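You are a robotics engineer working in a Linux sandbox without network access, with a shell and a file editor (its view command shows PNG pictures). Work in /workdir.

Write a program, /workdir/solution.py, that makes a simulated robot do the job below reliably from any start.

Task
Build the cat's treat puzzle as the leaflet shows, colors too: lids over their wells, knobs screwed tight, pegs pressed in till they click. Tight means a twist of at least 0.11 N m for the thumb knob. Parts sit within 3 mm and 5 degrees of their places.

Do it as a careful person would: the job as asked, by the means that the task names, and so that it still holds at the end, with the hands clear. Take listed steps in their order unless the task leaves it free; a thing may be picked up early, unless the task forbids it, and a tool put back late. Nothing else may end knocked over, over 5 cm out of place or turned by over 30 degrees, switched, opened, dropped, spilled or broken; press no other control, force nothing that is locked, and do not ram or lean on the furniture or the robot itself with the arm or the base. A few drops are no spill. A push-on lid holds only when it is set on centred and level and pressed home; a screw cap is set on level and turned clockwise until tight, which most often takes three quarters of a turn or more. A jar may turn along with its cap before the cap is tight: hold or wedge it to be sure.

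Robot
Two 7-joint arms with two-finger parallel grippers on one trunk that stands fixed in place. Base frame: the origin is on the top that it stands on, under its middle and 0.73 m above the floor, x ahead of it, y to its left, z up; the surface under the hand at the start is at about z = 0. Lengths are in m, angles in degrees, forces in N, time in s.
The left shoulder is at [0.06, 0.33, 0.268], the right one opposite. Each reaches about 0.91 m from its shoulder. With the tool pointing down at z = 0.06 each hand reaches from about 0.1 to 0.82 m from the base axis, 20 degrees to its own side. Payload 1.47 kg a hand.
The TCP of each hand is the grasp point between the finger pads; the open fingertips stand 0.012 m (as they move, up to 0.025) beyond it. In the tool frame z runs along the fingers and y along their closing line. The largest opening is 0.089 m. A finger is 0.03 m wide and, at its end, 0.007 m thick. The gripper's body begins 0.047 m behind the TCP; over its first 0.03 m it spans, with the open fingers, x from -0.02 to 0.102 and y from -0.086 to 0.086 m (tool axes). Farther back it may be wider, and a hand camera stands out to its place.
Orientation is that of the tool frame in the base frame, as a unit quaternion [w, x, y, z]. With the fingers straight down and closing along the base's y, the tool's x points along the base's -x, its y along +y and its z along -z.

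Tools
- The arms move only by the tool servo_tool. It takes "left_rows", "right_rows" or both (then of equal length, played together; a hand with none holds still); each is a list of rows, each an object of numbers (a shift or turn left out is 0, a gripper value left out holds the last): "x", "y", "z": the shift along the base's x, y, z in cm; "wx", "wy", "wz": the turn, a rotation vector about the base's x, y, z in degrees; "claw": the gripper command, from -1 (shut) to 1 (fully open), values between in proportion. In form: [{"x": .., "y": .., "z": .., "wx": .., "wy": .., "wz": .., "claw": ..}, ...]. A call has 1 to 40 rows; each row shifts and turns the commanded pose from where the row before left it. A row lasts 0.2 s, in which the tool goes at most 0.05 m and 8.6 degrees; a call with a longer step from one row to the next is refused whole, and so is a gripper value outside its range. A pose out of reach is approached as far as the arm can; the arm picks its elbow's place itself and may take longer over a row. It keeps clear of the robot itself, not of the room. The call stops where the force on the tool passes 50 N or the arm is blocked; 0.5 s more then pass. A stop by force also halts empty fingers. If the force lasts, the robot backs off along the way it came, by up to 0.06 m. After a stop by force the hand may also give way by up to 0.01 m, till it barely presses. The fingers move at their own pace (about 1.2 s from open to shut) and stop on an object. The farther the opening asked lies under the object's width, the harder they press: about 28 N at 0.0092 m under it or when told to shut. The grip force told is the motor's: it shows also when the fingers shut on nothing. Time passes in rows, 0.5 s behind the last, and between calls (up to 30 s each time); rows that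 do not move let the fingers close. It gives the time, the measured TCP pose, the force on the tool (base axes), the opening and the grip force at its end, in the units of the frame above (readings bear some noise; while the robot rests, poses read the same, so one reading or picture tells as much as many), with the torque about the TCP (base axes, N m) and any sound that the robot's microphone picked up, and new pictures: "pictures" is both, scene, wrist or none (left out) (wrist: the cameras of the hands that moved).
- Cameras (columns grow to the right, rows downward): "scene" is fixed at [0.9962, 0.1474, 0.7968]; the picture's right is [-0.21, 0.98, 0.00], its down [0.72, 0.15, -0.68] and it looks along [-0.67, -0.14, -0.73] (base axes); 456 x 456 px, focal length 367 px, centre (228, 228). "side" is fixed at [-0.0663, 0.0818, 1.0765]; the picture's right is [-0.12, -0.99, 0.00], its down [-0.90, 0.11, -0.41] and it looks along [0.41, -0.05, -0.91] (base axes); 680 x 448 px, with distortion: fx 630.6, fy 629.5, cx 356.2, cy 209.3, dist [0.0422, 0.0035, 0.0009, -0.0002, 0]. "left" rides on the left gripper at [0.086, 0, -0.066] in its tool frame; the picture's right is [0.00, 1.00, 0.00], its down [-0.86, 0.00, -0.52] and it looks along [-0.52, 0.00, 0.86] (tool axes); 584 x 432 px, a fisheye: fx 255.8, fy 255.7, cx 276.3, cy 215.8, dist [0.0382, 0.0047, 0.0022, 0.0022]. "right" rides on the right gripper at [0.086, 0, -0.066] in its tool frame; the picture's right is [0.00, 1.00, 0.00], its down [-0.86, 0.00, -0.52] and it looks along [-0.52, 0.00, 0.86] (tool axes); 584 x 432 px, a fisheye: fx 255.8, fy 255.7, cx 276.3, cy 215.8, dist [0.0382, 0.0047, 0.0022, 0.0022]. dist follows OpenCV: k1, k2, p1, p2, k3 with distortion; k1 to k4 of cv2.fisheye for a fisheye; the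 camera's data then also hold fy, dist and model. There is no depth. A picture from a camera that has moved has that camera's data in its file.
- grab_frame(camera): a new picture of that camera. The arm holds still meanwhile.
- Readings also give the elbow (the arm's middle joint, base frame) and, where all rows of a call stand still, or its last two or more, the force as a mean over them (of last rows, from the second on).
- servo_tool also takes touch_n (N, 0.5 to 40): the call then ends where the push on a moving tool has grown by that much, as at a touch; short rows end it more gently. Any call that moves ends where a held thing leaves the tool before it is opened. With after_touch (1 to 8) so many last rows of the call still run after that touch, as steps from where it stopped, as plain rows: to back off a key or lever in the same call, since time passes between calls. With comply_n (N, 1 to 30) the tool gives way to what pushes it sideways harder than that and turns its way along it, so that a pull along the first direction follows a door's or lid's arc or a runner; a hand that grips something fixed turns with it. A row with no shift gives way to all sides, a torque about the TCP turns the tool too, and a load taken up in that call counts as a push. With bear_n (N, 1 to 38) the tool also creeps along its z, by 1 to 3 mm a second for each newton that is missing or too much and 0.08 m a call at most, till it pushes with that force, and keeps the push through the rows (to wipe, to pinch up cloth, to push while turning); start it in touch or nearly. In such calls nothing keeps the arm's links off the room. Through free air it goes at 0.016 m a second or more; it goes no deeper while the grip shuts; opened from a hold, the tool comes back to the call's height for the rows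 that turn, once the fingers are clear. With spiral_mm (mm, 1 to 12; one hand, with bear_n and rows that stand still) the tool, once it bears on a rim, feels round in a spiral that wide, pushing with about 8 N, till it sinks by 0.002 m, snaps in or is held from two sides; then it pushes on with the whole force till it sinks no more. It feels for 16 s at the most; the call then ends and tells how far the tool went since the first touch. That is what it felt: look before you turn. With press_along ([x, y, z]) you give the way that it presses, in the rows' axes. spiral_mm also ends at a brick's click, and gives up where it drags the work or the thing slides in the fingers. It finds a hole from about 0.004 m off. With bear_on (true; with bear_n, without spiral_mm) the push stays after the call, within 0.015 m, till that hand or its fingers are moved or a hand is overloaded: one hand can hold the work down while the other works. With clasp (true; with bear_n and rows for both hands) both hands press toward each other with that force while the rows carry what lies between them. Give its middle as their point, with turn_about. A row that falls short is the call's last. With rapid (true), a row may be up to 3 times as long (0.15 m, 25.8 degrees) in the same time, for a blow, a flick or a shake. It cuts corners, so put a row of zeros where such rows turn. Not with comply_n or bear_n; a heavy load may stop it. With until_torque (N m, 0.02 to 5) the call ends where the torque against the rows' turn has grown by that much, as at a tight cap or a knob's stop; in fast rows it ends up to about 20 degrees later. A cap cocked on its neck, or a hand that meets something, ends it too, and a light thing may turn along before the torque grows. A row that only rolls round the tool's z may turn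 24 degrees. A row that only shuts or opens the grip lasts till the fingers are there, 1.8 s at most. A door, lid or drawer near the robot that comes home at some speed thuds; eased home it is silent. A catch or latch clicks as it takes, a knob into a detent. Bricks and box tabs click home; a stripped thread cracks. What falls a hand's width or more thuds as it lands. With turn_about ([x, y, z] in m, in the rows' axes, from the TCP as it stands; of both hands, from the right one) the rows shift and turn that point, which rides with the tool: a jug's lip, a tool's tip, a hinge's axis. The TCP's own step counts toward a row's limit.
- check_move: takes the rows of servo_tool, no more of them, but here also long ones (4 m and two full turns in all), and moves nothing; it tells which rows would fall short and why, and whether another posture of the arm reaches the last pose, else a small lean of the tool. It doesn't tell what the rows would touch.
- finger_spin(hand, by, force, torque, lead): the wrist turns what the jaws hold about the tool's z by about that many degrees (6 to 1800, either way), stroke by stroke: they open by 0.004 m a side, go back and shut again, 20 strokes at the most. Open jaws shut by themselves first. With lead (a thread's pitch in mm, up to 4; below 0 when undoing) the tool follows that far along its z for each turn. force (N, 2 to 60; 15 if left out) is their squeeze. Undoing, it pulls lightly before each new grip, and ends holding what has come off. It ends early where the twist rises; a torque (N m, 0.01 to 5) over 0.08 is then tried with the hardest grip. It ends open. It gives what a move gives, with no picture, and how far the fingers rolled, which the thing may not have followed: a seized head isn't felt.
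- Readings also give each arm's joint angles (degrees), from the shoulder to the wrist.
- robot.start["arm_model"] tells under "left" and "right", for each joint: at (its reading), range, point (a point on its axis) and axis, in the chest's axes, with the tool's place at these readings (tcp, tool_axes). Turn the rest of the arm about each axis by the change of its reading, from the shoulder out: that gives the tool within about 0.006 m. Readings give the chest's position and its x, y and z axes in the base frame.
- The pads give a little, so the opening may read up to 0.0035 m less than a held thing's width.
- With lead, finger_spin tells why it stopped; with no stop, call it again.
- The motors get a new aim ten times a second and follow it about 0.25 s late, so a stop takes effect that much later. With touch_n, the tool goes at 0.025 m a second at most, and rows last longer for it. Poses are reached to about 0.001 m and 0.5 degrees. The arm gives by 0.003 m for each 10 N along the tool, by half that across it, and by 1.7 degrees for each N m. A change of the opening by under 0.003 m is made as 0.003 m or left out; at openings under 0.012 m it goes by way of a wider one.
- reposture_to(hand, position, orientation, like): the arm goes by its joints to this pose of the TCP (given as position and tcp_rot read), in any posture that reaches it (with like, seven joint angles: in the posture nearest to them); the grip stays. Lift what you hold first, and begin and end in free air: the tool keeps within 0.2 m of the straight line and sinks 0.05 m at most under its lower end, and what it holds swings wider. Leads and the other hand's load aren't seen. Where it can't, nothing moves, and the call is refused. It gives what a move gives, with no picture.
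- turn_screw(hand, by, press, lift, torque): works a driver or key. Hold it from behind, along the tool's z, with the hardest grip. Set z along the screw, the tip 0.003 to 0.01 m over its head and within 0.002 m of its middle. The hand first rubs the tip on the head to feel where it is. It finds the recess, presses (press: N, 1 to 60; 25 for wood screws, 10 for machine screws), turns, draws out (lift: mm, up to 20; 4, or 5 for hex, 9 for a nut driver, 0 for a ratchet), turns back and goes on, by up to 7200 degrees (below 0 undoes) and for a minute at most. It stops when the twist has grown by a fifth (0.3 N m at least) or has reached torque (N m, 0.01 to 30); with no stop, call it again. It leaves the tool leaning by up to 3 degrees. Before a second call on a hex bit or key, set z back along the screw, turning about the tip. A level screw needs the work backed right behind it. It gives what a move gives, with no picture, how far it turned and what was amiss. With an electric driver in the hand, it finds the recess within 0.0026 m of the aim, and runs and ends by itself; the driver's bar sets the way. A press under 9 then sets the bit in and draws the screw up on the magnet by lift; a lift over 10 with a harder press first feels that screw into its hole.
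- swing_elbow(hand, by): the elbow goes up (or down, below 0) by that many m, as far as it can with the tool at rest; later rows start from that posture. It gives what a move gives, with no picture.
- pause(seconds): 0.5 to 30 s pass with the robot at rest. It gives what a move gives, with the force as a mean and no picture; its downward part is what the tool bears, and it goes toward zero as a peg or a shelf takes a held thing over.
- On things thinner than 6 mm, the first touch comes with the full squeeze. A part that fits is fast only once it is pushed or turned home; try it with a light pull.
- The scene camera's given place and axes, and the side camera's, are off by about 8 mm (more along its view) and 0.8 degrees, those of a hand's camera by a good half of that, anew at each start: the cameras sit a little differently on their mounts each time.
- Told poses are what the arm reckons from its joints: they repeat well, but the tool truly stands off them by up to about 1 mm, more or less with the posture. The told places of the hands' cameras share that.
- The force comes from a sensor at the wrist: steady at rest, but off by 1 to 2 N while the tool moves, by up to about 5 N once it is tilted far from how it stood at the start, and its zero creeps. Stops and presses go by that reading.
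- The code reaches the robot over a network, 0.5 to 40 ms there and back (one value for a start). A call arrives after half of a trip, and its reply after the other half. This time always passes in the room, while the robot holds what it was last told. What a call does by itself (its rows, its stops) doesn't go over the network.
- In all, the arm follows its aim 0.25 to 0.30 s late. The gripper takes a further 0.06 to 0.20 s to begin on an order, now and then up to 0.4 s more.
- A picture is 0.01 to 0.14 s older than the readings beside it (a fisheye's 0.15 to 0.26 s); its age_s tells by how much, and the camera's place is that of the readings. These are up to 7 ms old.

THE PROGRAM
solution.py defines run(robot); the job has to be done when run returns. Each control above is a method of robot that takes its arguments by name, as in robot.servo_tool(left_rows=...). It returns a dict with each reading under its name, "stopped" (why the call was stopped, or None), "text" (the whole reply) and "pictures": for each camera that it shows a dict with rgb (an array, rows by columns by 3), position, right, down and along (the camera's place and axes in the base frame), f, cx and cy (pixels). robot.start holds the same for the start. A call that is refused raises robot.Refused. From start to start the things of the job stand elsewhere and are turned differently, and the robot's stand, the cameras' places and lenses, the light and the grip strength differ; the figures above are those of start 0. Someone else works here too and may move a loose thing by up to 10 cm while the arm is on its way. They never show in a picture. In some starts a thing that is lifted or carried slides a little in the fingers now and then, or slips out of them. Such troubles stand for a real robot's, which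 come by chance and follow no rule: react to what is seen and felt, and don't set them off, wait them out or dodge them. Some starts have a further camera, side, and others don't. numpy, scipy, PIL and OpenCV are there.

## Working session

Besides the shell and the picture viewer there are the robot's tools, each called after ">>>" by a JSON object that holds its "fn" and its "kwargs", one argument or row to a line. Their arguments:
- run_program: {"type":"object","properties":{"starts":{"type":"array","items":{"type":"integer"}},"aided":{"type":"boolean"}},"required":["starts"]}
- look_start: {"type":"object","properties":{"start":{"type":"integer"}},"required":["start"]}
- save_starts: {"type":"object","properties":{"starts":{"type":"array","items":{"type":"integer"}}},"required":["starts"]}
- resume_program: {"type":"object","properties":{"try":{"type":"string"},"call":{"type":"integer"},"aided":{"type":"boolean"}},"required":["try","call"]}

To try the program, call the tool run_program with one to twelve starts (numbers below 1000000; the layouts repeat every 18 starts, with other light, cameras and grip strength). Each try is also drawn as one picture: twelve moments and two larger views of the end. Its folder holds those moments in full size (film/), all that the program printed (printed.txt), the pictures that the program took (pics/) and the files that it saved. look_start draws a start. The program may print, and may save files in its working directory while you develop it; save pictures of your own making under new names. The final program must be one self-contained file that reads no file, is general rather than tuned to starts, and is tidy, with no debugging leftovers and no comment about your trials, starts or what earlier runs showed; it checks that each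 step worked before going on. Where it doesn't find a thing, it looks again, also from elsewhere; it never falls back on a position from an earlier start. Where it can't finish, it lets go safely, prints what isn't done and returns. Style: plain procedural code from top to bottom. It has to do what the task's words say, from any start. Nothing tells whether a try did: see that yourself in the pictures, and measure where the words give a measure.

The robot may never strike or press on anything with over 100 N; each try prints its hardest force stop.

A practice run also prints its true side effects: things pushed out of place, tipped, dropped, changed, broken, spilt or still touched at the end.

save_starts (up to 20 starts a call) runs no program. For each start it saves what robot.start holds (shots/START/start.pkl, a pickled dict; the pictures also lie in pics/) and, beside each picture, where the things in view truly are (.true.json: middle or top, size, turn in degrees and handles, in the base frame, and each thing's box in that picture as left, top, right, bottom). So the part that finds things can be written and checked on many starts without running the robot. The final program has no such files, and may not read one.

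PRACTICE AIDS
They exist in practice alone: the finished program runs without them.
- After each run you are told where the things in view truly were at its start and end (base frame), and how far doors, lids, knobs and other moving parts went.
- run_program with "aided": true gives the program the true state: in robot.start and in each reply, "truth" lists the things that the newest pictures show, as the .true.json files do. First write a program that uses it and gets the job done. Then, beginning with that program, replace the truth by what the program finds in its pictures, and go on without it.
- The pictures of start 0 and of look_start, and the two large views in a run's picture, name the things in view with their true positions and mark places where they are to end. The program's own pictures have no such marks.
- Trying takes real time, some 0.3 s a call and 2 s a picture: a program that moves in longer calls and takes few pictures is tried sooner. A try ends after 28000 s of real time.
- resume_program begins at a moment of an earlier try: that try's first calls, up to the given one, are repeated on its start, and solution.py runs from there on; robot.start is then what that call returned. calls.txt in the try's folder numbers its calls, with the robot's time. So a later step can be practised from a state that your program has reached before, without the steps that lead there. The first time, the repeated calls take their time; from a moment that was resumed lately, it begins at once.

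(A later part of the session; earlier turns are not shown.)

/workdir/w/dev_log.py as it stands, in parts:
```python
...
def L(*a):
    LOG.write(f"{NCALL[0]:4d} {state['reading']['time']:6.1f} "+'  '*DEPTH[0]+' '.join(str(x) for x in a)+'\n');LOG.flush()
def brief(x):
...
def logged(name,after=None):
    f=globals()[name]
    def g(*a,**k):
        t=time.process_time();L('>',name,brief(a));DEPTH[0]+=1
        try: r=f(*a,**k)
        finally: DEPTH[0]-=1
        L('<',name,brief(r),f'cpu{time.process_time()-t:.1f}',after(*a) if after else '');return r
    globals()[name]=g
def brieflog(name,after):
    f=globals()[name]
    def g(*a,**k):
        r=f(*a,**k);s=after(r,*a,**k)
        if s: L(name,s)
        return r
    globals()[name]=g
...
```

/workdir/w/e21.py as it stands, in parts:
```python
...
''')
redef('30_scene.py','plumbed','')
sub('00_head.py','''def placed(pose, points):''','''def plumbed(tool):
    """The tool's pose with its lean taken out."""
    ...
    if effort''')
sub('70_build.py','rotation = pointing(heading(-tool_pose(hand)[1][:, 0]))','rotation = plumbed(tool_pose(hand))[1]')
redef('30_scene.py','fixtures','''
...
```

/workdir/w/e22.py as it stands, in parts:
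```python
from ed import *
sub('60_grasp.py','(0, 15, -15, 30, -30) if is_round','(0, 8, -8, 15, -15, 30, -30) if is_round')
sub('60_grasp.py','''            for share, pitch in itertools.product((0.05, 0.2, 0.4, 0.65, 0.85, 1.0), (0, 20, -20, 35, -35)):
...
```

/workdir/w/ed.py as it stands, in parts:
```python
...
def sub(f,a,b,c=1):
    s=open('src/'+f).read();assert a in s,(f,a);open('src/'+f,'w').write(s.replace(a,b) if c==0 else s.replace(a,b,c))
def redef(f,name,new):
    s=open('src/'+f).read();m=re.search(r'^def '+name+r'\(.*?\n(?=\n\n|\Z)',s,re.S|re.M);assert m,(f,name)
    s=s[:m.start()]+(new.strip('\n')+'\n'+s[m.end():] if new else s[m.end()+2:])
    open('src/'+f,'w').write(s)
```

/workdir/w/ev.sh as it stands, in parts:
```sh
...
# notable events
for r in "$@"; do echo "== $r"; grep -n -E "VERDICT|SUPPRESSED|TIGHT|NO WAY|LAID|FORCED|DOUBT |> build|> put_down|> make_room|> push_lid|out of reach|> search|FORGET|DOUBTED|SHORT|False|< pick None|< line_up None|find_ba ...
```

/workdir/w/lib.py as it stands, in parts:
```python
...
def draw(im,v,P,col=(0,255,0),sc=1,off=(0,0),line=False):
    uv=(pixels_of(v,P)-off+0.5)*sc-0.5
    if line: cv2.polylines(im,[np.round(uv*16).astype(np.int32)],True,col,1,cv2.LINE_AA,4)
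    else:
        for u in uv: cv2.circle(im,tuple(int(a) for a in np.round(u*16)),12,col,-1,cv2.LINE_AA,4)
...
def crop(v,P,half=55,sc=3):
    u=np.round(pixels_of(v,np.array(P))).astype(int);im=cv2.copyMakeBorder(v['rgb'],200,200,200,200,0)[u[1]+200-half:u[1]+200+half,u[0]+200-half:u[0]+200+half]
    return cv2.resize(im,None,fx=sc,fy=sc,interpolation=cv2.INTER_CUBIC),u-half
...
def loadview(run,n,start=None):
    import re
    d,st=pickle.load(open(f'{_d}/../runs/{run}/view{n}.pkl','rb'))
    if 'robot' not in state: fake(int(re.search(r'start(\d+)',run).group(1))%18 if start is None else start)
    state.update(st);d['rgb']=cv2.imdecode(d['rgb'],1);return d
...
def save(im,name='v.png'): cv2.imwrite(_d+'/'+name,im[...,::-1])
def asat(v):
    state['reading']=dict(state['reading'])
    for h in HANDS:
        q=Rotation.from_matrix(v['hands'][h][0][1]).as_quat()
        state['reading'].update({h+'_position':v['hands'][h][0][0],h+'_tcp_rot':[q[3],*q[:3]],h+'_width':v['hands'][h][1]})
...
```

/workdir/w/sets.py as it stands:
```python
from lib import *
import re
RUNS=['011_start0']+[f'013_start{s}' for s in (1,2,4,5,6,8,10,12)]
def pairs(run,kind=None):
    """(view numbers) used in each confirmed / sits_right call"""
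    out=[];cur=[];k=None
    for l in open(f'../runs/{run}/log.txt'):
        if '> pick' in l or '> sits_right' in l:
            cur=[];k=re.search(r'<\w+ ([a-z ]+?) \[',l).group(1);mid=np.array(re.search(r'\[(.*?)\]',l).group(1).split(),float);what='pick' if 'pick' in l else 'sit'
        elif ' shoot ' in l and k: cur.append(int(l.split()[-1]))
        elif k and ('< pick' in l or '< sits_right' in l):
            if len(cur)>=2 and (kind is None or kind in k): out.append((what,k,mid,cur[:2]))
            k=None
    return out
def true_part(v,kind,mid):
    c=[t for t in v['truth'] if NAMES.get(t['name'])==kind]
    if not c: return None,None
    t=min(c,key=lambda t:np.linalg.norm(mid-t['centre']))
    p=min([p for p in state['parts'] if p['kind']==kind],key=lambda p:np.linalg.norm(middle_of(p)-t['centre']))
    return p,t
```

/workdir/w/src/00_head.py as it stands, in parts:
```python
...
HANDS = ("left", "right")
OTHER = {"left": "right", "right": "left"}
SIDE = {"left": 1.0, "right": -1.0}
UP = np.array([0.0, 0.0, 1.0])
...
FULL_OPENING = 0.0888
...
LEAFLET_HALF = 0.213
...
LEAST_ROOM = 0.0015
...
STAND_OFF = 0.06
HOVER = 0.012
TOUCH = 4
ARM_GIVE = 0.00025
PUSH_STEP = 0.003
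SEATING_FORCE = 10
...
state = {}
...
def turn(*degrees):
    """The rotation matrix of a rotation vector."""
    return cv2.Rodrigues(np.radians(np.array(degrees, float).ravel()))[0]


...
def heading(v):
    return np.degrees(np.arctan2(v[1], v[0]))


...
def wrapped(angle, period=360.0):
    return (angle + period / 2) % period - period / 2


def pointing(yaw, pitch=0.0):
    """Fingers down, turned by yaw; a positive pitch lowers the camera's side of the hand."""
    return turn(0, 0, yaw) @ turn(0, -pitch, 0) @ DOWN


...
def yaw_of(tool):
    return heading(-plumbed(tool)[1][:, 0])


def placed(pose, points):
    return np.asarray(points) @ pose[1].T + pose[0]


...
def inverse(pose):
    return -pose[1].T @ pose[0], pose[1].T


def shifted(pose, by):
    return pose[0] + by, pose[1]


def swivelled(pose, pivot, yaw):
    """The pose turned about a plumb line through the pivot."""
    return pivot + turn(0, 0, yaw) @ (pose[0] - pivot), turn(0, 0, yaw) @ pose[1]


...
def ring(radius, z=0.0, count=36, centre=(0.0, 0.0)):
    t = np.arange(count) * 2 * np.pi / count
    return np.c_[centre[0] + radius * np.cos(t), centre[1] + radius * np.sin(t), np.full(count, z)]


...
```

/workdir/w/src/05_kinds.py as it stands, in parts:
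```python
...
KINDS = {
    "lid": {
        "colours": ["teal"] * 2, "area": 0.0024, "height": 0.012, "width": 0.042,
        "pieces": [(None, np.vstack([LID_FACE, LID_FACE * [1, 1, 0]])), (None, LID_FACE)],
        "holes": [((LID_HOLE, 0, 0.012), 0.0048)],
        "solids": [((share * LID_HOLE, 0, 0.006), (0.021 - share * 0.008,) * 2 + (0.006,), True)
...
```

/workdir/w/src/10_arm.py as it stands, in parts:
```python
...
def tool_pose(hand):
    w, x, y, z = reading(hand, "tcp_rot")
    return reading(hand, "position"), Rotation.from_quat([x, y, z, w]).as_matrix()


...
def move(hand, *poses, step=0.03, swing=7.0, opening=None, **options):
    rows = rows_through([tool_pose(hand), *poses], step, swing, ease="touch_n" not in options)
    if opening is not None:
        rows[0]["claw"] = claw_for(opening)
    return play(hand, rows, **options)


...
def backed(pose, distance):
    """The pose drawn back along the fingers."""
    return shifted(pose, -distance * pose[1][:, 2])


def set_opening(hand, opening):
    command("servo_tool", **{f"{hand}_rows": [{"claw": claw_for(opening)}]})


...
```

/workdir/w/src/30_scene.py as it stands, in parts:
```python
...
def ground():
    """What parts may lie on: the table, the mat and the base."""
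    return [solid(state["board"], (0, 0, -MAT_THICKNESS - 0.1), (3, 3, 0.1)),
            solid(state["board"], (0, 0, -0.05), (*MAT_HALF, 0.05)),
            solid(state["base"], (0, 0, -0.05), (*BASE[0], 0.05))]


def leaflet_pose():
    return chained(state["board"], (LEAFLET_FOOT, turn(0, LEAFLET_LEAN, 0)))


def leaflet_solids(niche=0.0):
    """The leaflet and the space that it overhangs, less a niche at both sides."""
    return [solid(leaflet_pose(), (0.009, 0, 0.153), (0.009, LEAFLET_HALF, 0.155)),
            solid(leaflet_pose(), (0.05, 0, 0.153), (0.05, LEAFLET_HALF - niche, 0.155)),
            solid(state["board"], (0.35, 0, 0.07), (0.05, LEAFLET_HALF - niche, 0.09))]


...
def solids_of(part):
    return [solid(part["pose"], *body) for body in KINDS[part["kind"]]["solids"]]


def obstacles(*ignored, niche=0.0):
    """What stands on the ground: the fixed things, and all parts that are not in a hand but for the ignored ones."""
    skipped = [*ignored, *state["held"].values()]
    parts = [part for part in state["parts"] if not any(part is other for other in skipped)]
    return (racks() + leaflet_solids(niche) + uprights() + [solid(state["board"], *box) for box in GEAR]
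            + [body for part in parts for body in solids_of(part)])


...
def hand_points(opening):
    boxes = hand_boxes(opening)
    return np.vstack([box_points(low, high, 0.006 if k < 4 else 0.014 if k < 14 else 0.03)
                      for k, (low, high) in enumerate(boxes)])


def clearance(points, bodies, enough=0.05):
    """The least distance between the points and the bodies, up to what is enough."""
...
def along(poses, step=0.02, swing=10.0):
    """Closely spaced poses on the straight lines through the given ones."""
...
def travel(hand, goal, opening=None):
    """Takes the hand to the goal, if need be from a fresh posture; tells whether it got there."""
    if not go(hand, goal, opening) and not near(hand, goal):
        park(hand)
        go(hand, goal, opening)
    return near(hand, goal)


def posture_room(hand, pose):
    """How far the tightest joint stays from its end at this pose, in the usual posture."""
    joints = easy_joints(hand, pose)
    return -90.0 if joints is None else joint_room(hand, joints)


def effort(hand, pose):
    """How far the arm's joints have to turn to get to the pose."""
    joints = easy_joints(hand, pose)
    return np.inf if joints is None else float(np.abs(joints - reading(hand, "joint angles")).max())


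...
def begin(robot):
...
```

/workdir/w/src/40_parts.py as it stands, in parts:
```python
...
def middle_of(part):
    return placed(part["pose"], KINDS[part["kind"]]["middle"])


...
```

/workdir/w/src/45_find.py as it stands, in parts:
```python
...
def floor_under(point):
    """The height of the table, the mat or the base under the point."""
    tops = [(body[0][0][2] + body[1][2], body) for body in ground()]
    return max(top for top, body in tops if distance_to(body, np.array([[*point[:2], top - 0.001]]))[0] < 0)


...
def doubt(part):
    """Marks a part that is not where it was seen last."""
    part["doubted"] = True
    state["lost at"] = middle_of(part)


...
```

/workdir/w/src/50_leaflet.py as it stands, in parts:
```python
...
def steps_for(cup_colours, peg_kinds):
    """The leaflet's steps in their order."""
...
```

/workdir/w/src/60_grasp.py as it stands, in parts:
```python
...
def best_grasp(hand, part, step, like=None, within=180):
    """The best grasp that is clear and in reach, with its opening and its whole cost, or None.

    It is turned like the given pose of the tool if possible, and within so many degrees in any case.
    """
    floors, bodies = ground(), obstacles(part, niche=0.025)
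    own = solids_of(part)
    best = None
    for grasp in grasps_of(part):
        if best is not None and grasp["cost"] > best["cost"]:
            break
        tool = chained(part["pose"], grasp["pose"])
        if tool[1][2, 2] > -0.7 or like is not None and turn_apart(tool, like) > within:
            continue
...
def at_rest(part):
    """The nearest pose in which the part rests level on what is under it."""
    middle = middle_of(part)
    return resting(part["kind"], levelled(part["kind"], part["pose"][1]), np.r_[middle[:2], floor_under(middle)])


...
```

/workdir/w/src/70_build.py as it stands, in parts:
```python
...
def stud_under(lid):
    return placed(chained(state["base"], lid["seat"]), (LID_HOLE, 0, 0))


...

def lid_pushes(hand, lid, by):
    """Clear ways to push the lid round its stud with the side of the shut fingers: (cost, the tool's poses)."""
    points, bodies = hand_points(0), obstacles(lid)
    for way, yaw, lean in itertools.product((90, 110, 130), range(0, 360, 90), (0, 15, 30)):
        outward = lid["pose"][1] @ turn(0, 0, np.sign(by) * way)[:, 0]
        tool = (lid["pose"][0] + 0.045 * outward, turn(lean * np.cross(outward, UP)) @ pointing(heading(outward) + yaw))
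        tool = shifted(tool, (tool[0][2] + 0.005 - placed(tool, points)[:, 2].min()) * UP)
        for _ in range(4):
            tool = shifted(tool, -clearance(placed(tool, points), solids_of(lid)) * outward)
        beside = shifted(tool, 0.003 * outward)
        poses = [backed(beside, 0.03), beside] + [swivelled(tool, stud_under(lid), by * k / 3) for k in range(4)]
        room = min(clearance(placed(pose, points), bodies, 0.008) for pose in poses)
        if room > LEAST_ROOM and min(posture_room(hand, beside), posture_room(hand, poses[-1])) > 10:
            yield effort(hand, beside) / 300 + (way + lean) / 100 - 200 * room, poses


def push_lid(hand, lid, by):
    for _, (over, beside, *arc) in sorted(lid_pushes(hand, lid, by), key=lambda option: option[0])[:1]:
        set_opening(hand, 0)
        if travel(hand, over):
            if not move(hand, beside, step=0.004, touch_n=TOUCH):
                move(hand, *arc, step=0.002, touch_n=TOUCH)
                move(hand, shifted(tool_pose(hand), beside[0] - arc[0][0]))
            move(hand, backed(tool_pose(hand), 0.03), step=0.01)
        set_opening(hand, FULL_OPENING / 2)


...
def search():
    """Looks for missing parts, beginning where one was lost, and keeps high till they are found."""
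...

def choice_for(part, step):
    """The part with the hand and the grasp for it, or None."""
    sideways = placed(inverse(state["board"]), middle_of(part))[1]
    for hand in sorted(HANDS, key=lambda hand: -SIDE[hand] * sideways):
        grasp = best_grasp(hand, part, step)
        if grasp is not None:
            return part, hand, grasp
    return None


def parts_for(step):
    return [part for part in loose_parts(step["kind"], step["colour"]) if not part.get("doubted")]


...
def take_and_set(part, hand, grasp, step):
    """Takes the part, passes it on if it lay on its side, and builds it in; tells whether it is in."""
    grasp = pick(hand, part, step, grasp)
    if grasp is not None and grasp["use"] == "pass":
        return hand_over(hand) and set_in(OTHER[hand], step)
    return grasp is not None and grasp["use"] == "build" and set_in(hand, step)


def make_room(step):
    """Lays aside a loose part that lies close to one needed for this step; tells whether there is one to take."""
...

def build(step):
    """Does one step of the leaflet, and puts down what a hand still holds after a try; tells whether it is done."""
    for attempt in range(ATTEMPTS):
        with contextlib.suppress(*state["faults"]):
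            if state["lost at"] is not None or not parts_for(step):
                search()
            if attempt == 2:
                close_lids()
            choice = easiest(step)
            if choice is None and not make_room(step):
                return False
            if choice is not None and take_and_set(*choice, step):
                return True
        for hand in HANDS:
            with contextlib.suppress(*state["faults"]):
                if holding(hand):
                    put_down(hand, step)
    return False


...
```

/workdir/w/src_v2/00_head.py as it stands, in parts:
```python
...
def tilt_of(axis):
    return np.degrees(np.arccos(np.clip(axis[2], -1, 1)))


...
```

```bash
cd /workdir/w && python3 - <<'E'
import glob,re,collections
rows=[]
for f in sorted(glob.glob('../runs/0[12][0-9]_*/log.txt')):
    if int(f.split('/')[2][:3])<16: continue
    cur=None
    for l in open(f):
        if '> close_on' in l and re.search(r'<(move|pass|tip|build) w',l):
            m=re.search(r'<(\w+ [a-z ]+?) \[.*tilt([\d.]+).*<(\w+) w([\d.]+) c([\d.]+) room([\d.]+)',l);cur=m.groups()
        elif cur and '< pick' in l:
            rows.append((f.split('/')[2],)+cur+('None' not in l,));cur=None
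        elif '> hand_over' in l: cur=None
b=collections.defaultdict(list)
for r in rows:
    if float(r[6])>0: b[min(int(float(r[5])*2),8)/2].append(r[-1])
for k in sorted(b): print(k,len(b[k]),sum(b[k]))
for r in rows:
    if float(r[6])>0 and (float(r[5])>=2.5 or not r[-1]): print(r)
E
```

```text
0.0 367 364
0.5 25 25
1.0 11 11
1.5 75 75
2.0 16 13
2.5 6 5
3.0 3 2
('017_start1107', 'yellow cup', '89.7', 'move', '0.038', '2.42', '8.9', False)
('017_start1107', 'yellow cup', '90.1', 'move', '0.038', '2.53', '5.5', True)
('017_start1107', 'yellow cup', '89.8', 'move', '0.038', '2.59', '6.4', True)
('017_start1205', 'brown post', '8.8', 'build', '0.02', '0.02', '10.0', False)
('017_start1205', 'brown post', '3.8', 'move', '0.02', '2.01', '8.3', False)
('017_start1205', 'brown post', '4.8', 'move', '0.02', '2.33', '4.4', False)
('017_start1205', 'brown post', '4.2', 'move', '0.02', '2.58', '3.4', False)
('017_start1405', 'white knob', '90.0', 'move', '0.028', '2.58', '1.6', True)
('018_start1501', 'orange short peg', '89.9', 'move', '0.018', '3.40', '2.0', True)
('020_start1212', 'brown post', '90.3', 'move', '0.02', '2.87', '1.7', True)
('021_start15', 'green tall peg', '103.3', 'pass', '0.018', '0.13', '5.9', False)
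('021_start1501', 'orange short peg', '90.0', 'move', '0.018', '3.45', '1.8', True)
('021_start17', 'blue cup', '1.1', 'build', '0.042', '0.31', '10.0', False)
('023_start11', 'green tall peg', '94.4', 'move', '0.067', '2.64', '3.7', True)
('023_start8', 'green tall peg', '90.0', 'move', '0.067', '3.36', '1.9', False)
```

```bash
cd /workdir/w && rm -rf src_v6 && cp -r src src_v6 && cat > e23.py <<'E'
from ed import *
redef('70_build.py','lid_pushes','')
redef('70_build.py','push_lid','''
def push_lid(hand, lid, by):
    """Pushes the lid round its stud."""
    strokes = []
    for way in (90, 110, 130):
        outward = lid["pose"][1] @ turn(0, 0, np.sign(by) * way)[:, 0]
        strokes += [(cost + way / 100, outward, [swivelled(tool, stud_under(lid), by * k / 3) for k in range(4)])
                    for cost, tool in fingers_against(lid, lid["pose"][0] + 0.005 * UP, outward)]
    return push_along(hand, lid, strokes)
''')
s=open('src/60_grasp.py').read()
s+='''# ---------------------------------------------------------------- pushing parts along

def fingers_against(part, point, outward):
    """Poses of the shut hand, each with a cost, in which the side of the fingers bears squarely on the part.

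    The fingertips are as low as the given point of the part, and outward of it.
    """
    points, own = hand_points(0), solids_of(part)
    for yaw, lean in itertools.product(range(0, 360, 90), (0, 15, 30, 45)):
        tool = (point + 0.05 * outward, turn(lean * np.cross(outward, UP)) @ pointing(heading(outward) + yaw))
        tool = shifted(tool, (point[2] - placed(tool, points)[:, 2].min()) * UP)
        for _ in range(5):
            tool = shifted(tool, -clearance(placed(tool, points), own) * outward)
        if clearance(placed(shifted(tool, -0.004 * outward), points), own) < -0.0015:
            yield lean / 100, tool


def push_along(hand, part, strokes):
    """Makes the best stroke that is clear and in reach; tells whether there is one.

    A stroke is its cost, the side of the part that it begins on, and the hand's poses while it pushes.
    """
    points, bodies, options = hand_points(0), ground() + obstacles(part, niche=NICHE), []
    for cost, outward, poses in strokes:
        beside = shifted(poses[0], 0.003 * outward)
        over = backed(beside, STAND_OFF)
        room = min(clearance(placed(pose, points), bodies, 0.006) for pose in [*along([over, beside]), *poses])
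        room = min(room, clearance(placed(over, points), bodies + leaflet_solids()))
        if room > LEAST_ROOM and min(posture_room(hand, pose) for pose in (over, beside, poses[-1])) > 8:
            options.append((cost + effort(hand, beside) / 300 - 200 * room, over, beside, poses))
    if options:
        _, over, beside, poses = min(options, key=lambda option: option[0])
        park(OTHER[hand])
        set_opening(hand, 0)
        if travel(hand, over):
            if not move(hand, beside, step=0.004, touch_n=TOUCH):
                move(hand, *poses, step=0.002, touch_n=TOUCH)
                move(hand, shifted(tool_pose(hand), beside[0] - poses[0][0]))
            move(hand, backed(tool_pose(hand), STAND_OFF), step=0.01)
        set_opening(hand, FULL_OPENING / 2)
    return bool(options)


def sweeps(hand, part, step):
    """Straight strokes along which the part is free to go to where it can be gripped."""
    outline, bodies = placed(part["pose"], KINDS[part["kind"]]["outline"]), ground() + obstacles(part, niche=NICHE)
    low = np.r_[middle_of(part)[:2], floor_under(middle_of(part)) + 0.005]
    tight = min(0.0, clearance(outline + 0.003 * UP, bodies)) - 0.001
    for outward in ring(1.0, count=12):
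        shifts = np.linspace(0, -SWEEP, 5)[:, None] * outward
        if any(clearance(outline + 0.003 * UP + shift, bodies) < tight for shift in shifts):
            continue
        grasp = best_grasp(hand, dict(part, pose=at_rest(dict(part, pose=shifted(part["pose"], shifts[-1])))), step)
        for aside in (0, 0.01, -0.01, 0.02, -0.02) if grasp is not None else ():
            for cost, tool in fingers_against(part, low + aside * np.cross(outward, UP), outward):
                yield cost + grasp["cost"] + 20 * abs(aside), outward, [shifted(tool, shift) for shift in shifts]


'''
open('src/60_grasp.py','w').write(s)
sub('60_grasp.py','obstacles(part, niche=0.025)','obstacles(part, niche=NICHE)')
sub('00_head.py','HOVER = 0.012\n','HOVER = 0.012\nNICHE = 0.025\nSWEEP = 0.04\n')
redef('70_build.py','choice_for','''
def hands_for(part):
    """Both hands, the one on the part's side first."""
    sideways = placed(inverse(state["board"]), middle_of(part))[1]
    return sorted(HANDS, key=lambda hand: -SIDE[hand] * sideways)


def choice_for(part, step):
    """The part with the hand and the grasp for it, or None."""
    for hand in hands_for(part):
        grasp = best_grasp(hand, part, step)
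        if grasp is not None:
            return part, hand, grasp
    return None
''')
sub('70_build.py','def build(step):','''def sweep_out(step):
    """Pushes a part needed for this step out of a tight spot; tells whether there is a way to."""
    for part in parts_for(step):
        for hand in hands_for(part):
            if push_along(hand, part, sweeps(hand, part, step)):
                doubt(part)
                return True
    return False


def build(step):''')
sub('70_build.py','if choice is None and not make_room(step):','if choice is None and not (make_room(step) or sweep_out(step)):')
E
python3 e23.py && tail -c 600 src/60_grasp.py && grep -n "from hand to hand" -B6 src/60_grasp.py | head; tail -5 src_v6/60_grasp.py | cat -A | tail -4
cat > t88.py <<'E'
from sets import *
import sys
for n in (86,88,91):
    v=loadview('023_start8',n);asat(v)
    p=[p for p in state['parts'] if p['kind']=='tall peg' and 'seat' not in p]
    if not p: continue
    p=p[0];print(n,middle_of(p),heading(p['pose'][1][:,2]))
    step={'kind':'tall peg','colour':'green','seat':(np.array([.005,-.12,-.012]),np.eye(3))}
    t=time.time();S=list(sweeps('right',p,step));print(len(S),time.time()-t,sorted({round(heading(-s[1])) for s in S}))
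    park=lambda h:None;set_opening=lambda *a:None
    import lib
    lib.park=park;lib.set_opening=set_opening
    def tr(h,over): print('over',over[0],'lean',180-tilt_of(over[1][:,2]),'toward',heading(-over[1][:,2]),'yaw',yaw_of(over));return True
    def mv(h,*P,**k):
        if len(P)>1: print([placed(q,[0,0,0.0217]) for q in (P[0],P[-1])])
    lib.travel=tr;lib.move=mv
    t=time.time();print(lib.push_along('right',p,S),time.time()-t)
E
python3 t88.py
```

```text
count=12):
        shifts = np.linspace(0, -SWEEP, 5)[:, None] * outward
        if any(clearance(outline + 0.003 * UP + shift, bodies) < tight for shift in shifts):
            continue
        grasp = best_grasp(hand, dict(part, pose=at_rest(dict(part, pose=shifted(part["pose"], shifts[-1])))), step)
        for aside in (0, 0.01, -0.01, 0.02, -0.02) if grasp is not None else ():
            for cost, tool in fingers_against(part, low + aside * np.cross(outward, UP), outward):
                yield cost + grasp["cost"] + 20 * abs(aside), outward, [shifted(tool, shift) for shift in shifts]


304-                let_go(hand)
305-                part["pose"] = at_rest(part)
306-        if not holding(hand):
307-            return
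308-
309-
310:# ---------------------------------------------------------------- from hand to hand
    park(taker)$
    return False$
$
$
86 [ 0.5832 -0.1788  0.0071] -29.267879693411412
187 13.15621042251587 [-120, -90, -60, -30]
False 1.4087505340576172
91 [ 0.5913 -0.1791  0.0078] -19.716680268248624
185 11.79330587387085 [-90, -60, -30, 0]
False 1.3548061847686768
```

```bash
cd /workdir/w && cat > t89.py <<'E'
from sets import *
import sys
for n in (86,91):
    v=loadview('023_start8',n);asat(v)
    p=[p for p in state['parts'] if p['kind']=='tall peg' and 'seat' not in p][0]
    print(n,middle_of(p),heading(p['pose'][1][:,2]),'leaflet edge',placed(leaflet_pose(),[0,-LEAFLET_HALF,0]),state['board'][0])
    step={'kind':'tall peg','colour':'green','seat':(np.array([.005,-.12,-.012]),np.eye(3))}
    S=list(sweeps('right',p,step))
    points, bodies = hand_points(0), ground() + obstacles(p, niche=NICHE)
    R=[]
    for cost, outward, poses in S:
        beside = shifted(poses[0], 0.003 * outward)
        over = backed(beside, STAND_OFF)
        rs=[min(clearance(placed(pose, points), [b], 0.006) for pose in [*along([over, beside]), *poses]) for b in bodies[:8]]
        r2=clearance(placed(over, points), bodies + leaflet_solids())
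        R.append((min(min(rs),r2),round(heading(-outward)),round(180-tilt_of(over[1][:,2])),round(wrapped(yaw_of(over)-heading(outward))),np.round(np.array(rs)*1000,1),round(r2*1000,1),placed(beside,[0,0,0.0217]),min(posture_room('right', pose) for pose in (over, beside, poses[-1]))))
    for r in sorted(R,key=lambda r:-r[0])[:10]: print(r[1:])
E
python3 t89.py
```

```text
86 [ 0.5832 -0.1788  0.0071] -29.267879693411412 leaflet edge [ 0.5589 -0.1632  0.001 ] [0.3588 0.0497 0.009 ]
(-120, 45, -180, array([ 5.,  6.,  6.,  6.,  6., -1.,  6.,  6.]), np.float64(25.9), array([ 0.6135, -0.1663,  0.0174]), 27.429083380159277)
(-120, 30, 0, array([ 5. ,  6. ,  6. ,  6. ,  6. , -3.9,  6. ,  6. ]), np.float64(13.3), array([ 0.6135, -0.1663,  0.0147]), 16.994281573567505)
(-60, 30, -90, array([ 5. , -4. ,  6. ,  6. ,  6. , -3.2,  5.6,  6. ]), np.float64(17.7), array([ 0.5405, -0.1448,  0.0107]), 41.27455246668592)
(-90, 45, -180, array([ 5. ,  6. ,  6. ,  6. ,  6. , -4.1,  6. ,  6. ]), np.float64(25.6), array([ 0.6032, -0.1588,  0.0174]), 39.05886153408571)
(-90, 30, 0, array([ 5. ,  6. ,  6. ,  6. ,  6. , -5.4,  6. ,  6. ]), np.float64(11.5), array([ 0.6032, -0.159 ,  0.0147]), 38.83934641132703)
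(-90, 30, -180, array([ 5. ,  6. ,  6. ,  6. ,  6. , -5.4,  1.9,  6. ]), np.float64(11.5), array([ 0.6032, -0.159 ,  0.0147]), 38.84572582340007)
(-120, 45, -180, array([ 5. ,  6. ,  6. ,  6. ,  6. , -5.6,  6. ,  6. ]), np.float64(23.2), array([ 0.6051, -0.1608,  0.0174]), 27.267696884791185)
(-120, 30, 0, array([ 5. ,  6. ,  6. ,  6. ,  6. , -6.4,  6. ,  6. ]), np.float64(10.8), array([ 0.6049, -0.1612,  0.0147]), 16.17040353783458)
(-60, 30, -180, array([ 5. , -2.7,  6. ,  6. ,  6. , -7.4,  0.7,  6. ]), np.float64(11.1), array([ 0.5414, -0.1464,  0.0147]), 34.98754081441899)
(-60, 30, 0, array([ 5. , -2.7,  6. ,  6. ,  6. , -7.4,  0.7,  6. ]), np.float64(11.1), array([ 0.5414, -0.1464,  0.0147]), 52.54327911219184)
91 [ 0.5913 -0.1791  0.0078] -19.716680268248624 leaflet edge [ 0.5589 -0.1632  0.001 ] [0.3588 0.0497 0.009 ]
(-90, 45, -180, array([ 5. ,  6. ,  6. ,  6. ,  6. , -2.1,  5.5,  6. ]), np.float64(22.9), array([ 0.6113, -0.1561,  0.0174]), 40.00855900138353)
(-90, 30, 0, array([ 5. ,  6. ,  6. ,  6. ,  6. , -2.9,  4.5,  6. ]), np.float64(9.5), array([ 0.6113, -0.157 ,  0.0147]), 39.400219556323876)
(-90, 30, -180, array([ 5. ,  6. ,  6. ,  6. ,  6. , -5.1, -5.1,  6. ]), np.float64(9.5), array([ 0.6113, -0.157 ,  0.0147]), 39.4067205125496)
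(-30, 0, -90, array([ 5. , -4. ,  6. ,  6. ,  6. , -6.3,  6. ,  6. ]), np.float64(29.8), array([ 0.544 , -0.1749,  0.0075]), 27.67724059876143)
(-90, 45, -180, array([ 5. ,  6. ,  6. ,  6. ,  6. , -7.2,  1.9,  6. ]), np.float64(19.3), array([ 0.6013, -0.1525,  0.0174]), 39.12004835760979)
(-60, 30, 0, array([ 5. ,  6. ,  6. ,  6. ,  6. , -7.2, -2.5,  3.4]), np.float64(-1.5), array([ 0.6005, -0.1551,  0.0147]), 59.15155317208897)
(-60, 30, -180, array([ 5. ,  6. ,  6. ,  6. ,  6. , -7.2, -2.5,  3.4]), np.float64(-1.5), array([ 0.6005, -0.1551,  0.0147]), 38.22487672561894)
(-60, 30, -90, array([ 5. , -4. ,  6. ,  6. ,  6. , -7.5,  1.1,  6. ]), np.float64(11.4), array([ 0.5501, -0.1478,  0.0107]), 41.1477105504498)
(-30, 15, -90, array([ 5. , -3.1,  6. ,  6. ,  6. , -7.9,  6. ,  6. ]), np.float64(15.7), array([ 0.5435, -0.1746,  0.0093]), 47.134606194143515)
(-30, 0, -90, array([ 5. , -4. ,  6. ,  6. ,  6. , -8.2,  0.1,  6. ]), np.float64(22.0), array([ 0.549 , -0.1662,  0.0075]), 28.41826917197804)
```

```bash
cd /workdir/w && cat > t90.py <<'E'
from sets import *
ims=[]
for n in (86,87,88,90):
    v=loadview('023_start8',n)
    P=placed(leaflet_pose(),[0.03,-LEAFLET_HALF,0.03])
    im,off=crop(v,P,120,3)
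    for t,c in ((0,(255,0,0)),(0.006,(255,255,0)),(0.018,(0,255,0))):
        draw(im,v,placed(leaflet_pose(),np.linspace([t,-LEAFLET_HALF,0],[t,-LEAFLET_HALF,0.2],21)),c,3,off)
    draw(im,v,placed(state['board'],np.linspace([0.2,-LEAFLET_HALF,-0.009],[0.4,-LEAFLET_HALF,-0.009],21)),(0,0,255),3,off)
    draw(im,v,placed(state['board'],np.linspace([0.2,-LEAFLET_HALF,-0.009],[0.2,0,-0.009],21)),(255,0,255),3,off)
    ims.append(im)
save(np.vstack([np.hstack(ims[:2]),np.hstack(ims[2:])]))
E
python3 t90.py
```

```text
(no output)
```

View /workdir/w/v.png

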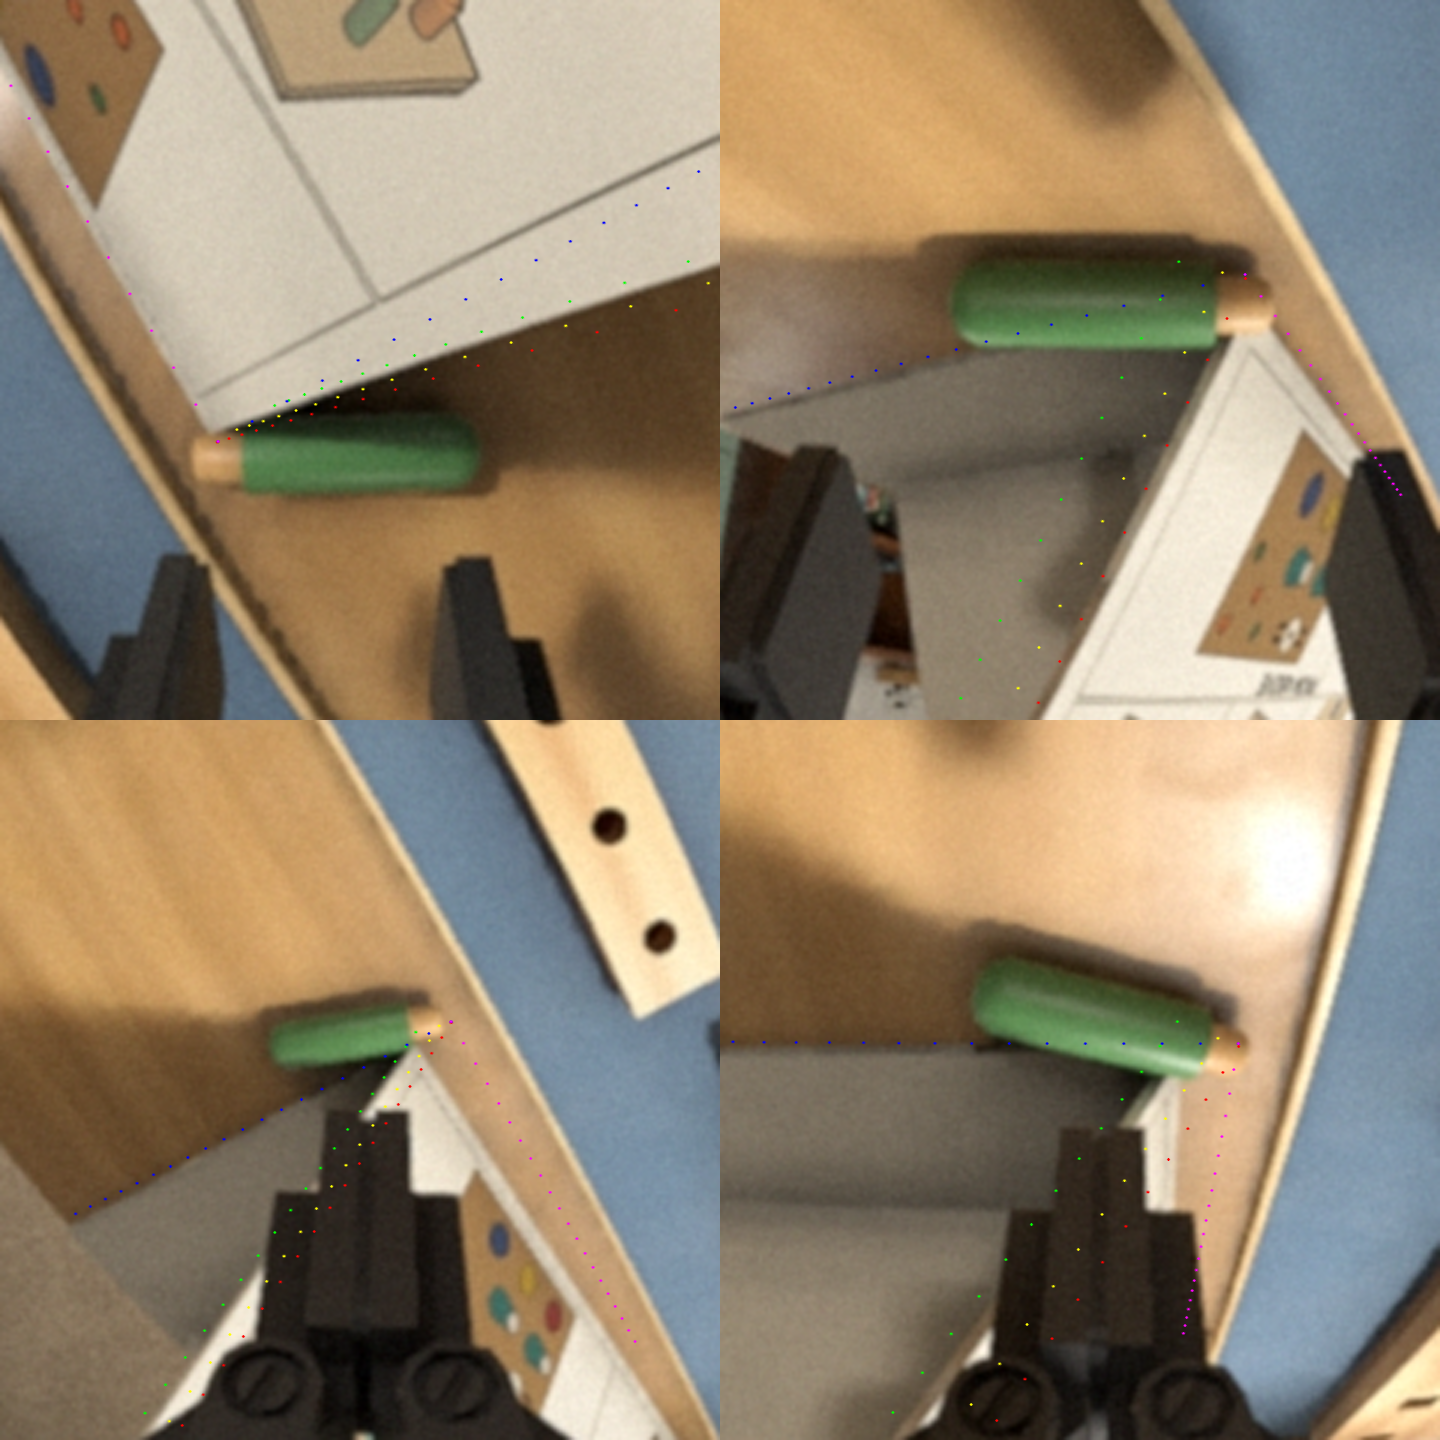

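```bash
cd /workdir/w && cat > e24.py <<'E'
from ed import *
sub('30_scene.py','(0.009, 0, 0.153), (0.009, LEAFLET_HALF, 0.155)','(0.006, 0, 0.153), (0.006, LEAFLET_HALF, 0.155)')
sub('00_head.py','NICHE = 0.025\n','NICHE = 0.025\nAWKWARD = 2.8\n')
redef('60_grasp.py','sweeps','''
def sweeps(hand, part, step):
    """Straight strokes along which the part is free to go to where it can well be gripped, rather toward the robot."""
    outline, bodies = placed(part["pose"], KINDS[part["kind"]]["outline"]), ground() + obstacles(part, niche=NICHE)
    low = np.r_[middle_of(part)[:2], floor_under(middle_of(part)) + 0.005]
    tight = min(0.0, clearance(outline + 0.003 * UP, bodies)) - 0.001
    for outward in ring(1.0, count=12):
        shifts = np.linspace(0, -SWEEP, 5)[:, None] * outward
        if any(clearance(outline + 0.003 * UP + shift, bodies) < tight for shift in shifts):
            continue
        grasp = best_grasp(hand, dict(part, pose=at_rest(dict(part, pose=shifted(part["pose"], shifts[-1])))), step)
        if grasp is None or grasp["cost"] > AWKWARD:
            continue
        for aside in (0, 0.01, -0.01, 0.02, -0.02):
            for cost, tool in fingers_against(part, low + aside * np.cross(outward, UP), outward):
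                cost += 0.2 * grasp["cost"] + 20 * abs(aside) - 0.3 * outward[0]
                yield cost, outward, [shifted(tool, shift) for shift in shifts]
''')
sub('70_build.py','''            if choice is None and not (make_room(step) or sweep_out(step)):
                return False
            if choice is not None and take_and_set(*choice, step):
                return True
''','''            cleared = (choice is None or choice[2]["cost"] > AWKWARD) and (make_room(step) or sweep_out(step))
            if not cleared and (choice is None or take_and_set(*choice, step)):
                return choice is not None
''')
E
python3 e24.py && python3 t88.py && cat >> dev_log.py <<'E'
for n in('sweep_out',): logged(n)
brieflog('push_along',lambda r,h,p,s:f"{r} {brief(p)}")
E
sed -i 's/> make_room|/> make_room|> sweep_out|/' ev.sh
cat > dev_r8b.py <<'E'
def run(robot):
  try:
    start0=pickle.load(open('/workdir/shots/8/start.pkl','rb'))
    for k in('arm_model','chest position','chest axes'): robot.start.setdefault(k,start0[k])
    begin(robot)
    d,st=pickle.load(open('/workdir/runs/023_start8/view86.pkl','rb'))
    state.update(st)
    steps=state['steps']=[s for s in steps_for(['red','yellow','blue'],['tall peg','short peg','short peg','tall peg']) ]
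    step=[s for s in steps if s['kind']=='tall peg' and abs(s['seat'][0][0]-0.005)<1e-6][0]
    L('RESULT',build(step))
  except Exception: print(traceback.format_exc())
E
grep -n "def steps_for" -A32 src/50_leaflet.py; grep PLAN ../runs/023_start8/log.txt; sed -n 486,490p ../runs/023_start8/calls.txt | cut -c1-150
```

```text
86 [ 0.5832 -0.1788  0.0071] -29.267879693411412
187 16.8414523601532 [-120, -90, -60, -30]
False 1.4526779651641846
91 [ 0.5913 -0.1791  0.0078] -19.716680268248624
118 11.429325580596924 [-90, -60]
False 0.834099531173706
46:def steps_for(cup_colours, peg_kinds):
47-    """The leaflet's steps in their order."""
48-    lids = [step_for("lid", xy, 0, STUD_HEIGHT) for xy in LID_WELLS]
49-    knobs = [step_for("knob", xy, KNOB_SEAT, STUD_HEIGHT - KNOB_SEAT, THREAD_START - KNOB_SEAT, after=[lid])
50-             for xy, lid in zip(STUDS, lids)]
51-    cups = [step_for("cup", xy, -WELL_DEPTH, WELL_DEPTH, colour=colour) for xy, colour in zip(CUP_WELLS, cup_colours)]
52-    pegs = [step_for(kind, xy, -TENON, TENON, CLICK_TRAVEL) for kind in ("short peg", "tall peg")
53-            for xy, wanted in zip(PEG_HOLES, peg_kinds) if wanted == kind]
54-    posts = [step_for("post", xy, -WELL_DEPTH, WELL_DEPTH) for xy in SOCKETS]
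55-    drum = step_for("drum", np.mean(SOCKETS, axis=0), FORK_FLOOR - WELL_DEPTH + AXLE_RADIUS - AXLE_HEIGHT,
56-                    FORK_DEPTH + COLLAR_RADIUS - AXLE_RADIUS, after=posts)
57-    return lids + knobs + cups + pegs + posts + [drum]
58-
59-
  63  118.3 PLAN (['red', 'yellow', 'blue'], ['tall peg', 'short peg', 'short peg', 'tall peg'])
486 1097.4 s servo_tool
487 1098.5 s pause
488 1098.5 s grab_frame
489 1105.0 s servo_tool
490 1108.1 s servo_tool
```

```bash
cd /workdir/w && sed -i 's/\[:10\]/[:5]/' t89.py && python3 t89.py
```

```text
86 [ 0.5832 -0.1788  0.0071] -29.267879693411412 leaflet edge [ 0.5589 -0.1632  0.001 ] [0.3588 0.0497 0.009 ]
(-90, 45, -180, array([ 5.,  6.,  6.,  6.,  6., -0.,  6.,  6.]), np.float64(25.6), array([ 0.6032, -0.1588,  0.0174]), 39.05886153408571)
(-120, 45, -180, array([ 5.,  6.,  6.,  6.,  6., -1.,  6.,  6.]), np.float64(25.9), array([ 0.6135, -0.1663,  0.0174]), 27.429083380159277)
(-120, 45, -180, array([ 5. ,  6. ,  6. ,  6. ,  6. , -2.2,  6. ,  6. ]), np.float64(23.2), array([ 0.6051, -0.1608,  0.0174]), 27.267696884791185)
(-90, 30, 0, array([ 5. ,  6. ,  6. ,  6. ,  6. , -2.5,  6. ,  6. ]), np.float64(11.5), array([ 0.6032, -0.159 ,  0.0147]), 38.83934641132703)
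(-90, 30, -180, array([ 5. ,  6. ,  6. ,  6. ,  6. , -2.5,  1.9,  6. ]), np.float64(11.5), array([ 0.6032, -0.159 ,  0.0147]), 38.84572582340007)
91 [ 0.5913 -0.1791  0.0078] -19.716680268248624 leaflet edge [ 0.5589 -0.1632  0.001 ] [0.3588 0.0497 0.009 ]
(-90, 45, -180, array([ 5. ,  6. ,  6. ,  6. ,  6. , -2.1,  5.5,  6. ]), np.float64(22.9), array([ 0.6113, -0.1561,  0.0174]), 40.00855900138353)
(-90, 30, 0, array([ 5. ,  6. ,  6. ,  6. ,  6. , -2.7,  4.5,  6. ]), np.float64(9.5), array([ 0.6113, -0.157 ,  0.0147]), 39.400219556323876)
(-60, 30, -180, array([ 5. ,  6. ,  6. ,  6. ,  6. , -3.2, -2.5,  3.4]), np.float64(-1.5), array([ 0.6005, -0.1551,  0.0147]), 38.22487672561894)
(-90, 45, -180, array([ 5. ,  6. ,  6. ,  6. ,  6. , -3.2,  1.9,  6. ]), np.float64(19.3), array([ 0.6013, -0.1525,  0.0174]), 39.12004835760979)
(-60, 30, 0, array([ 5. ,  6. ,  6. ,  6. ,  6. , -3.2, -2.5,  3.4]), np.float64(-1.5), array([ 0.6005, -0.1551,  0.0147]), 59.15155317208897)
```

```bash
cd /workdir/w && cat > e25.py <<'E'
from ed import *
redef('60_grasp.py','sweeps','''
def sweeps(hand, part, step):
    """Straight strokes along which the part is free to go to where it can well be gripped, rather toward the robot.

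    Fingers that lean over a round part rise as they go, so that it rolls and is not wedged.
    """
    outline, bodies = placed(part["pose"], KINDS[part["kind"]]["outline"]), ground() + obstacles(part, niche=NICHE)
    foot = np.r_[middle_of(part)[:2], floor_under(middle_of(part))]
    tight, lengths = min(0.0, clearance(outline + 0.003 * UP, bodies)) - 0.001, np.linspace(0, SWEEP, 5)
    for outward in ring(1.0, count=12):
        if any(clearance(outline + 0.003 * UP - length * outward, bodies) < tight for length in lengths):
            continue
        grasp = best_grasp(hand, dict(part, pose=at_rest(dict(part, pose=shifted(part["pose"], -SWEEP * outward)))), step)
        if grasp is None or grasp["cost"] > AWKWARD:
            continue
        for aside, height in itertools.product((0, 0.01, -0.01, 0.02, -0.02), (0.005, 0.011)):
            cost = 0.2 * grasp["cost"] + 20 * (abs(aside) + height) - 0.3 * outward[0]
            for lean, tool in fingers_against(part, foot + aside * np.cross(outward, UP) + height * UP, outward):
                way = np.tan(np.radians(lean / 2)) * UP - outward
                yield cost + lean / 100, outward, [shifted(tool, length * way) for length in lengths]
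''')
sub('60_grasp.py','yield lean / 100, tool','yield lean, tool')
sub('60_grasp.py','each with a cost, in which','each with its lean, in which')
sub('70_build.py','(cost + way / 100, outward','((way + lean) / 100, outward')
sub('70_build.py','for cost, tool in fingers_against','for lean, tool in fingers_against')
E
python3 e25.py && python3 t88.py && ./mk.sh dev_log.py dev_r8b.py
```

```text
86 [ 0.5832 -0.1788  0.0071] -29.267879693411412
378 17.399917602539062 [-120, -90, -60, -30]
over [ 0.5815 -0.2218  0.0812] lean 45.000000000114596 toward -120.00000000000001 yaw -120.00000000000001
[array([ 0.6089, -0.1744,  0.0234]), array([ 0.5889, -0.209 ,  0.04  ])]
True 2.6341233253479004
91 [ 0.5913 -0.1791  0.0078] -19.716680268248624
235 11.748844623565674 [-90, -60]
False 1.514378547668457
```

>>> {"fn": "resume_program", "kwargs": {
  "try": "023_start8",
  "call": 488,
  "aided": true
}}

```text
start 8: the program ran to its end; ended at 1309 s after 99 calls; force stops 0; side effects: none; picture: runs/024_start8/film.png
truly, at the start (base frame, m): treat cup middle [0.26, 0.246, 0.028], turned 83.0 degrees; treat cup middle [0.301, 0.316, 0.028], turned -11.0 degrees; treat cup middle [0.207, 0.416, 0.028], turned -112.0 degrees; swivel lid middle [0.552, -0.194, 0.014], turned -1.0 degrees; swivel lid middle [0.387, -0.289, 0.015], turned 161.0 degrees; forked post middle [0.475, 0.35, 0.059], turned -90.0 degrees; forked post middle [0.475, 0.28, 0.059], turned -90.0 degrees; tipping drum middle [0.386, 0.331, 0.045], turned -70.0 degrees; tall peg middle [0.415, -0.139, 0.018], turned 91.0 degrees; short peg middle [0.347, -0.368, 0.013], turned -132.0 degrees; short peg middle [0.435, -0.212, 0.018], turned 167.0 degrees; tall peg middle [0.555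, -0.229, 0.015], turned 52.0 degrees; thumb knob middle [0.196, -0.055, 0.019], turned -68.0 degrees; thumb knob middle [0.306, -0.321, 0.019], turned -76.0 degrees; puzzle base middle [0.365, 0.05, 0.033], turned -90.0 degrees; blue project board middle [0.36, 0.05, 0.013], turned -90.0 degrees
truly, at the end (base frame, m): treat cup middle [0.303, 0.15, 0.039], turned 36.0 degrees; treat cup middle [0.303, 0.07, 0.039], turned -103.0 degrees; treat cup middle [0.303, -0.01, 0.039], turned -125.0 degrees; swivel lid middle [0.367, 0.052, 0.04], turned -90.0 degrees; swivel lid middle [0.367, 0.148, 0.04], turned -90.0 degrees; forked post middle [0.475, 0.35, 0.059], turned -90.0 degrees; forked post middle [0.475, 0.28, 0.059], turned -90.0 degrees; tipping drum middle [0.386, 0.331, 0.045], turned -70.0 degrees; tall peg middle [0.437, 0.01, 0.056], turned -170.0 degrees; short peg middle [0.405, -0.03, 0.047], turned -117.0 degrees; short peg middle [0.437, -0.07, 0.047], turned -84.0 degrees; tall peg middle [0.37, -0.07, 0.055], turned -116.0 degrees; thumb knob middle [0.367, 0.172, 0.057], turned -23.0 degrees; thumb knob middle [0.367, 0.075, 0.057], turned -49.0 degrees; puzzle base middle [0.365, 0.05, 0.033], turned -90.0 degrees; blue project board middle [0.36, 0.05, 0.013], turned -90.0 degrees
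```

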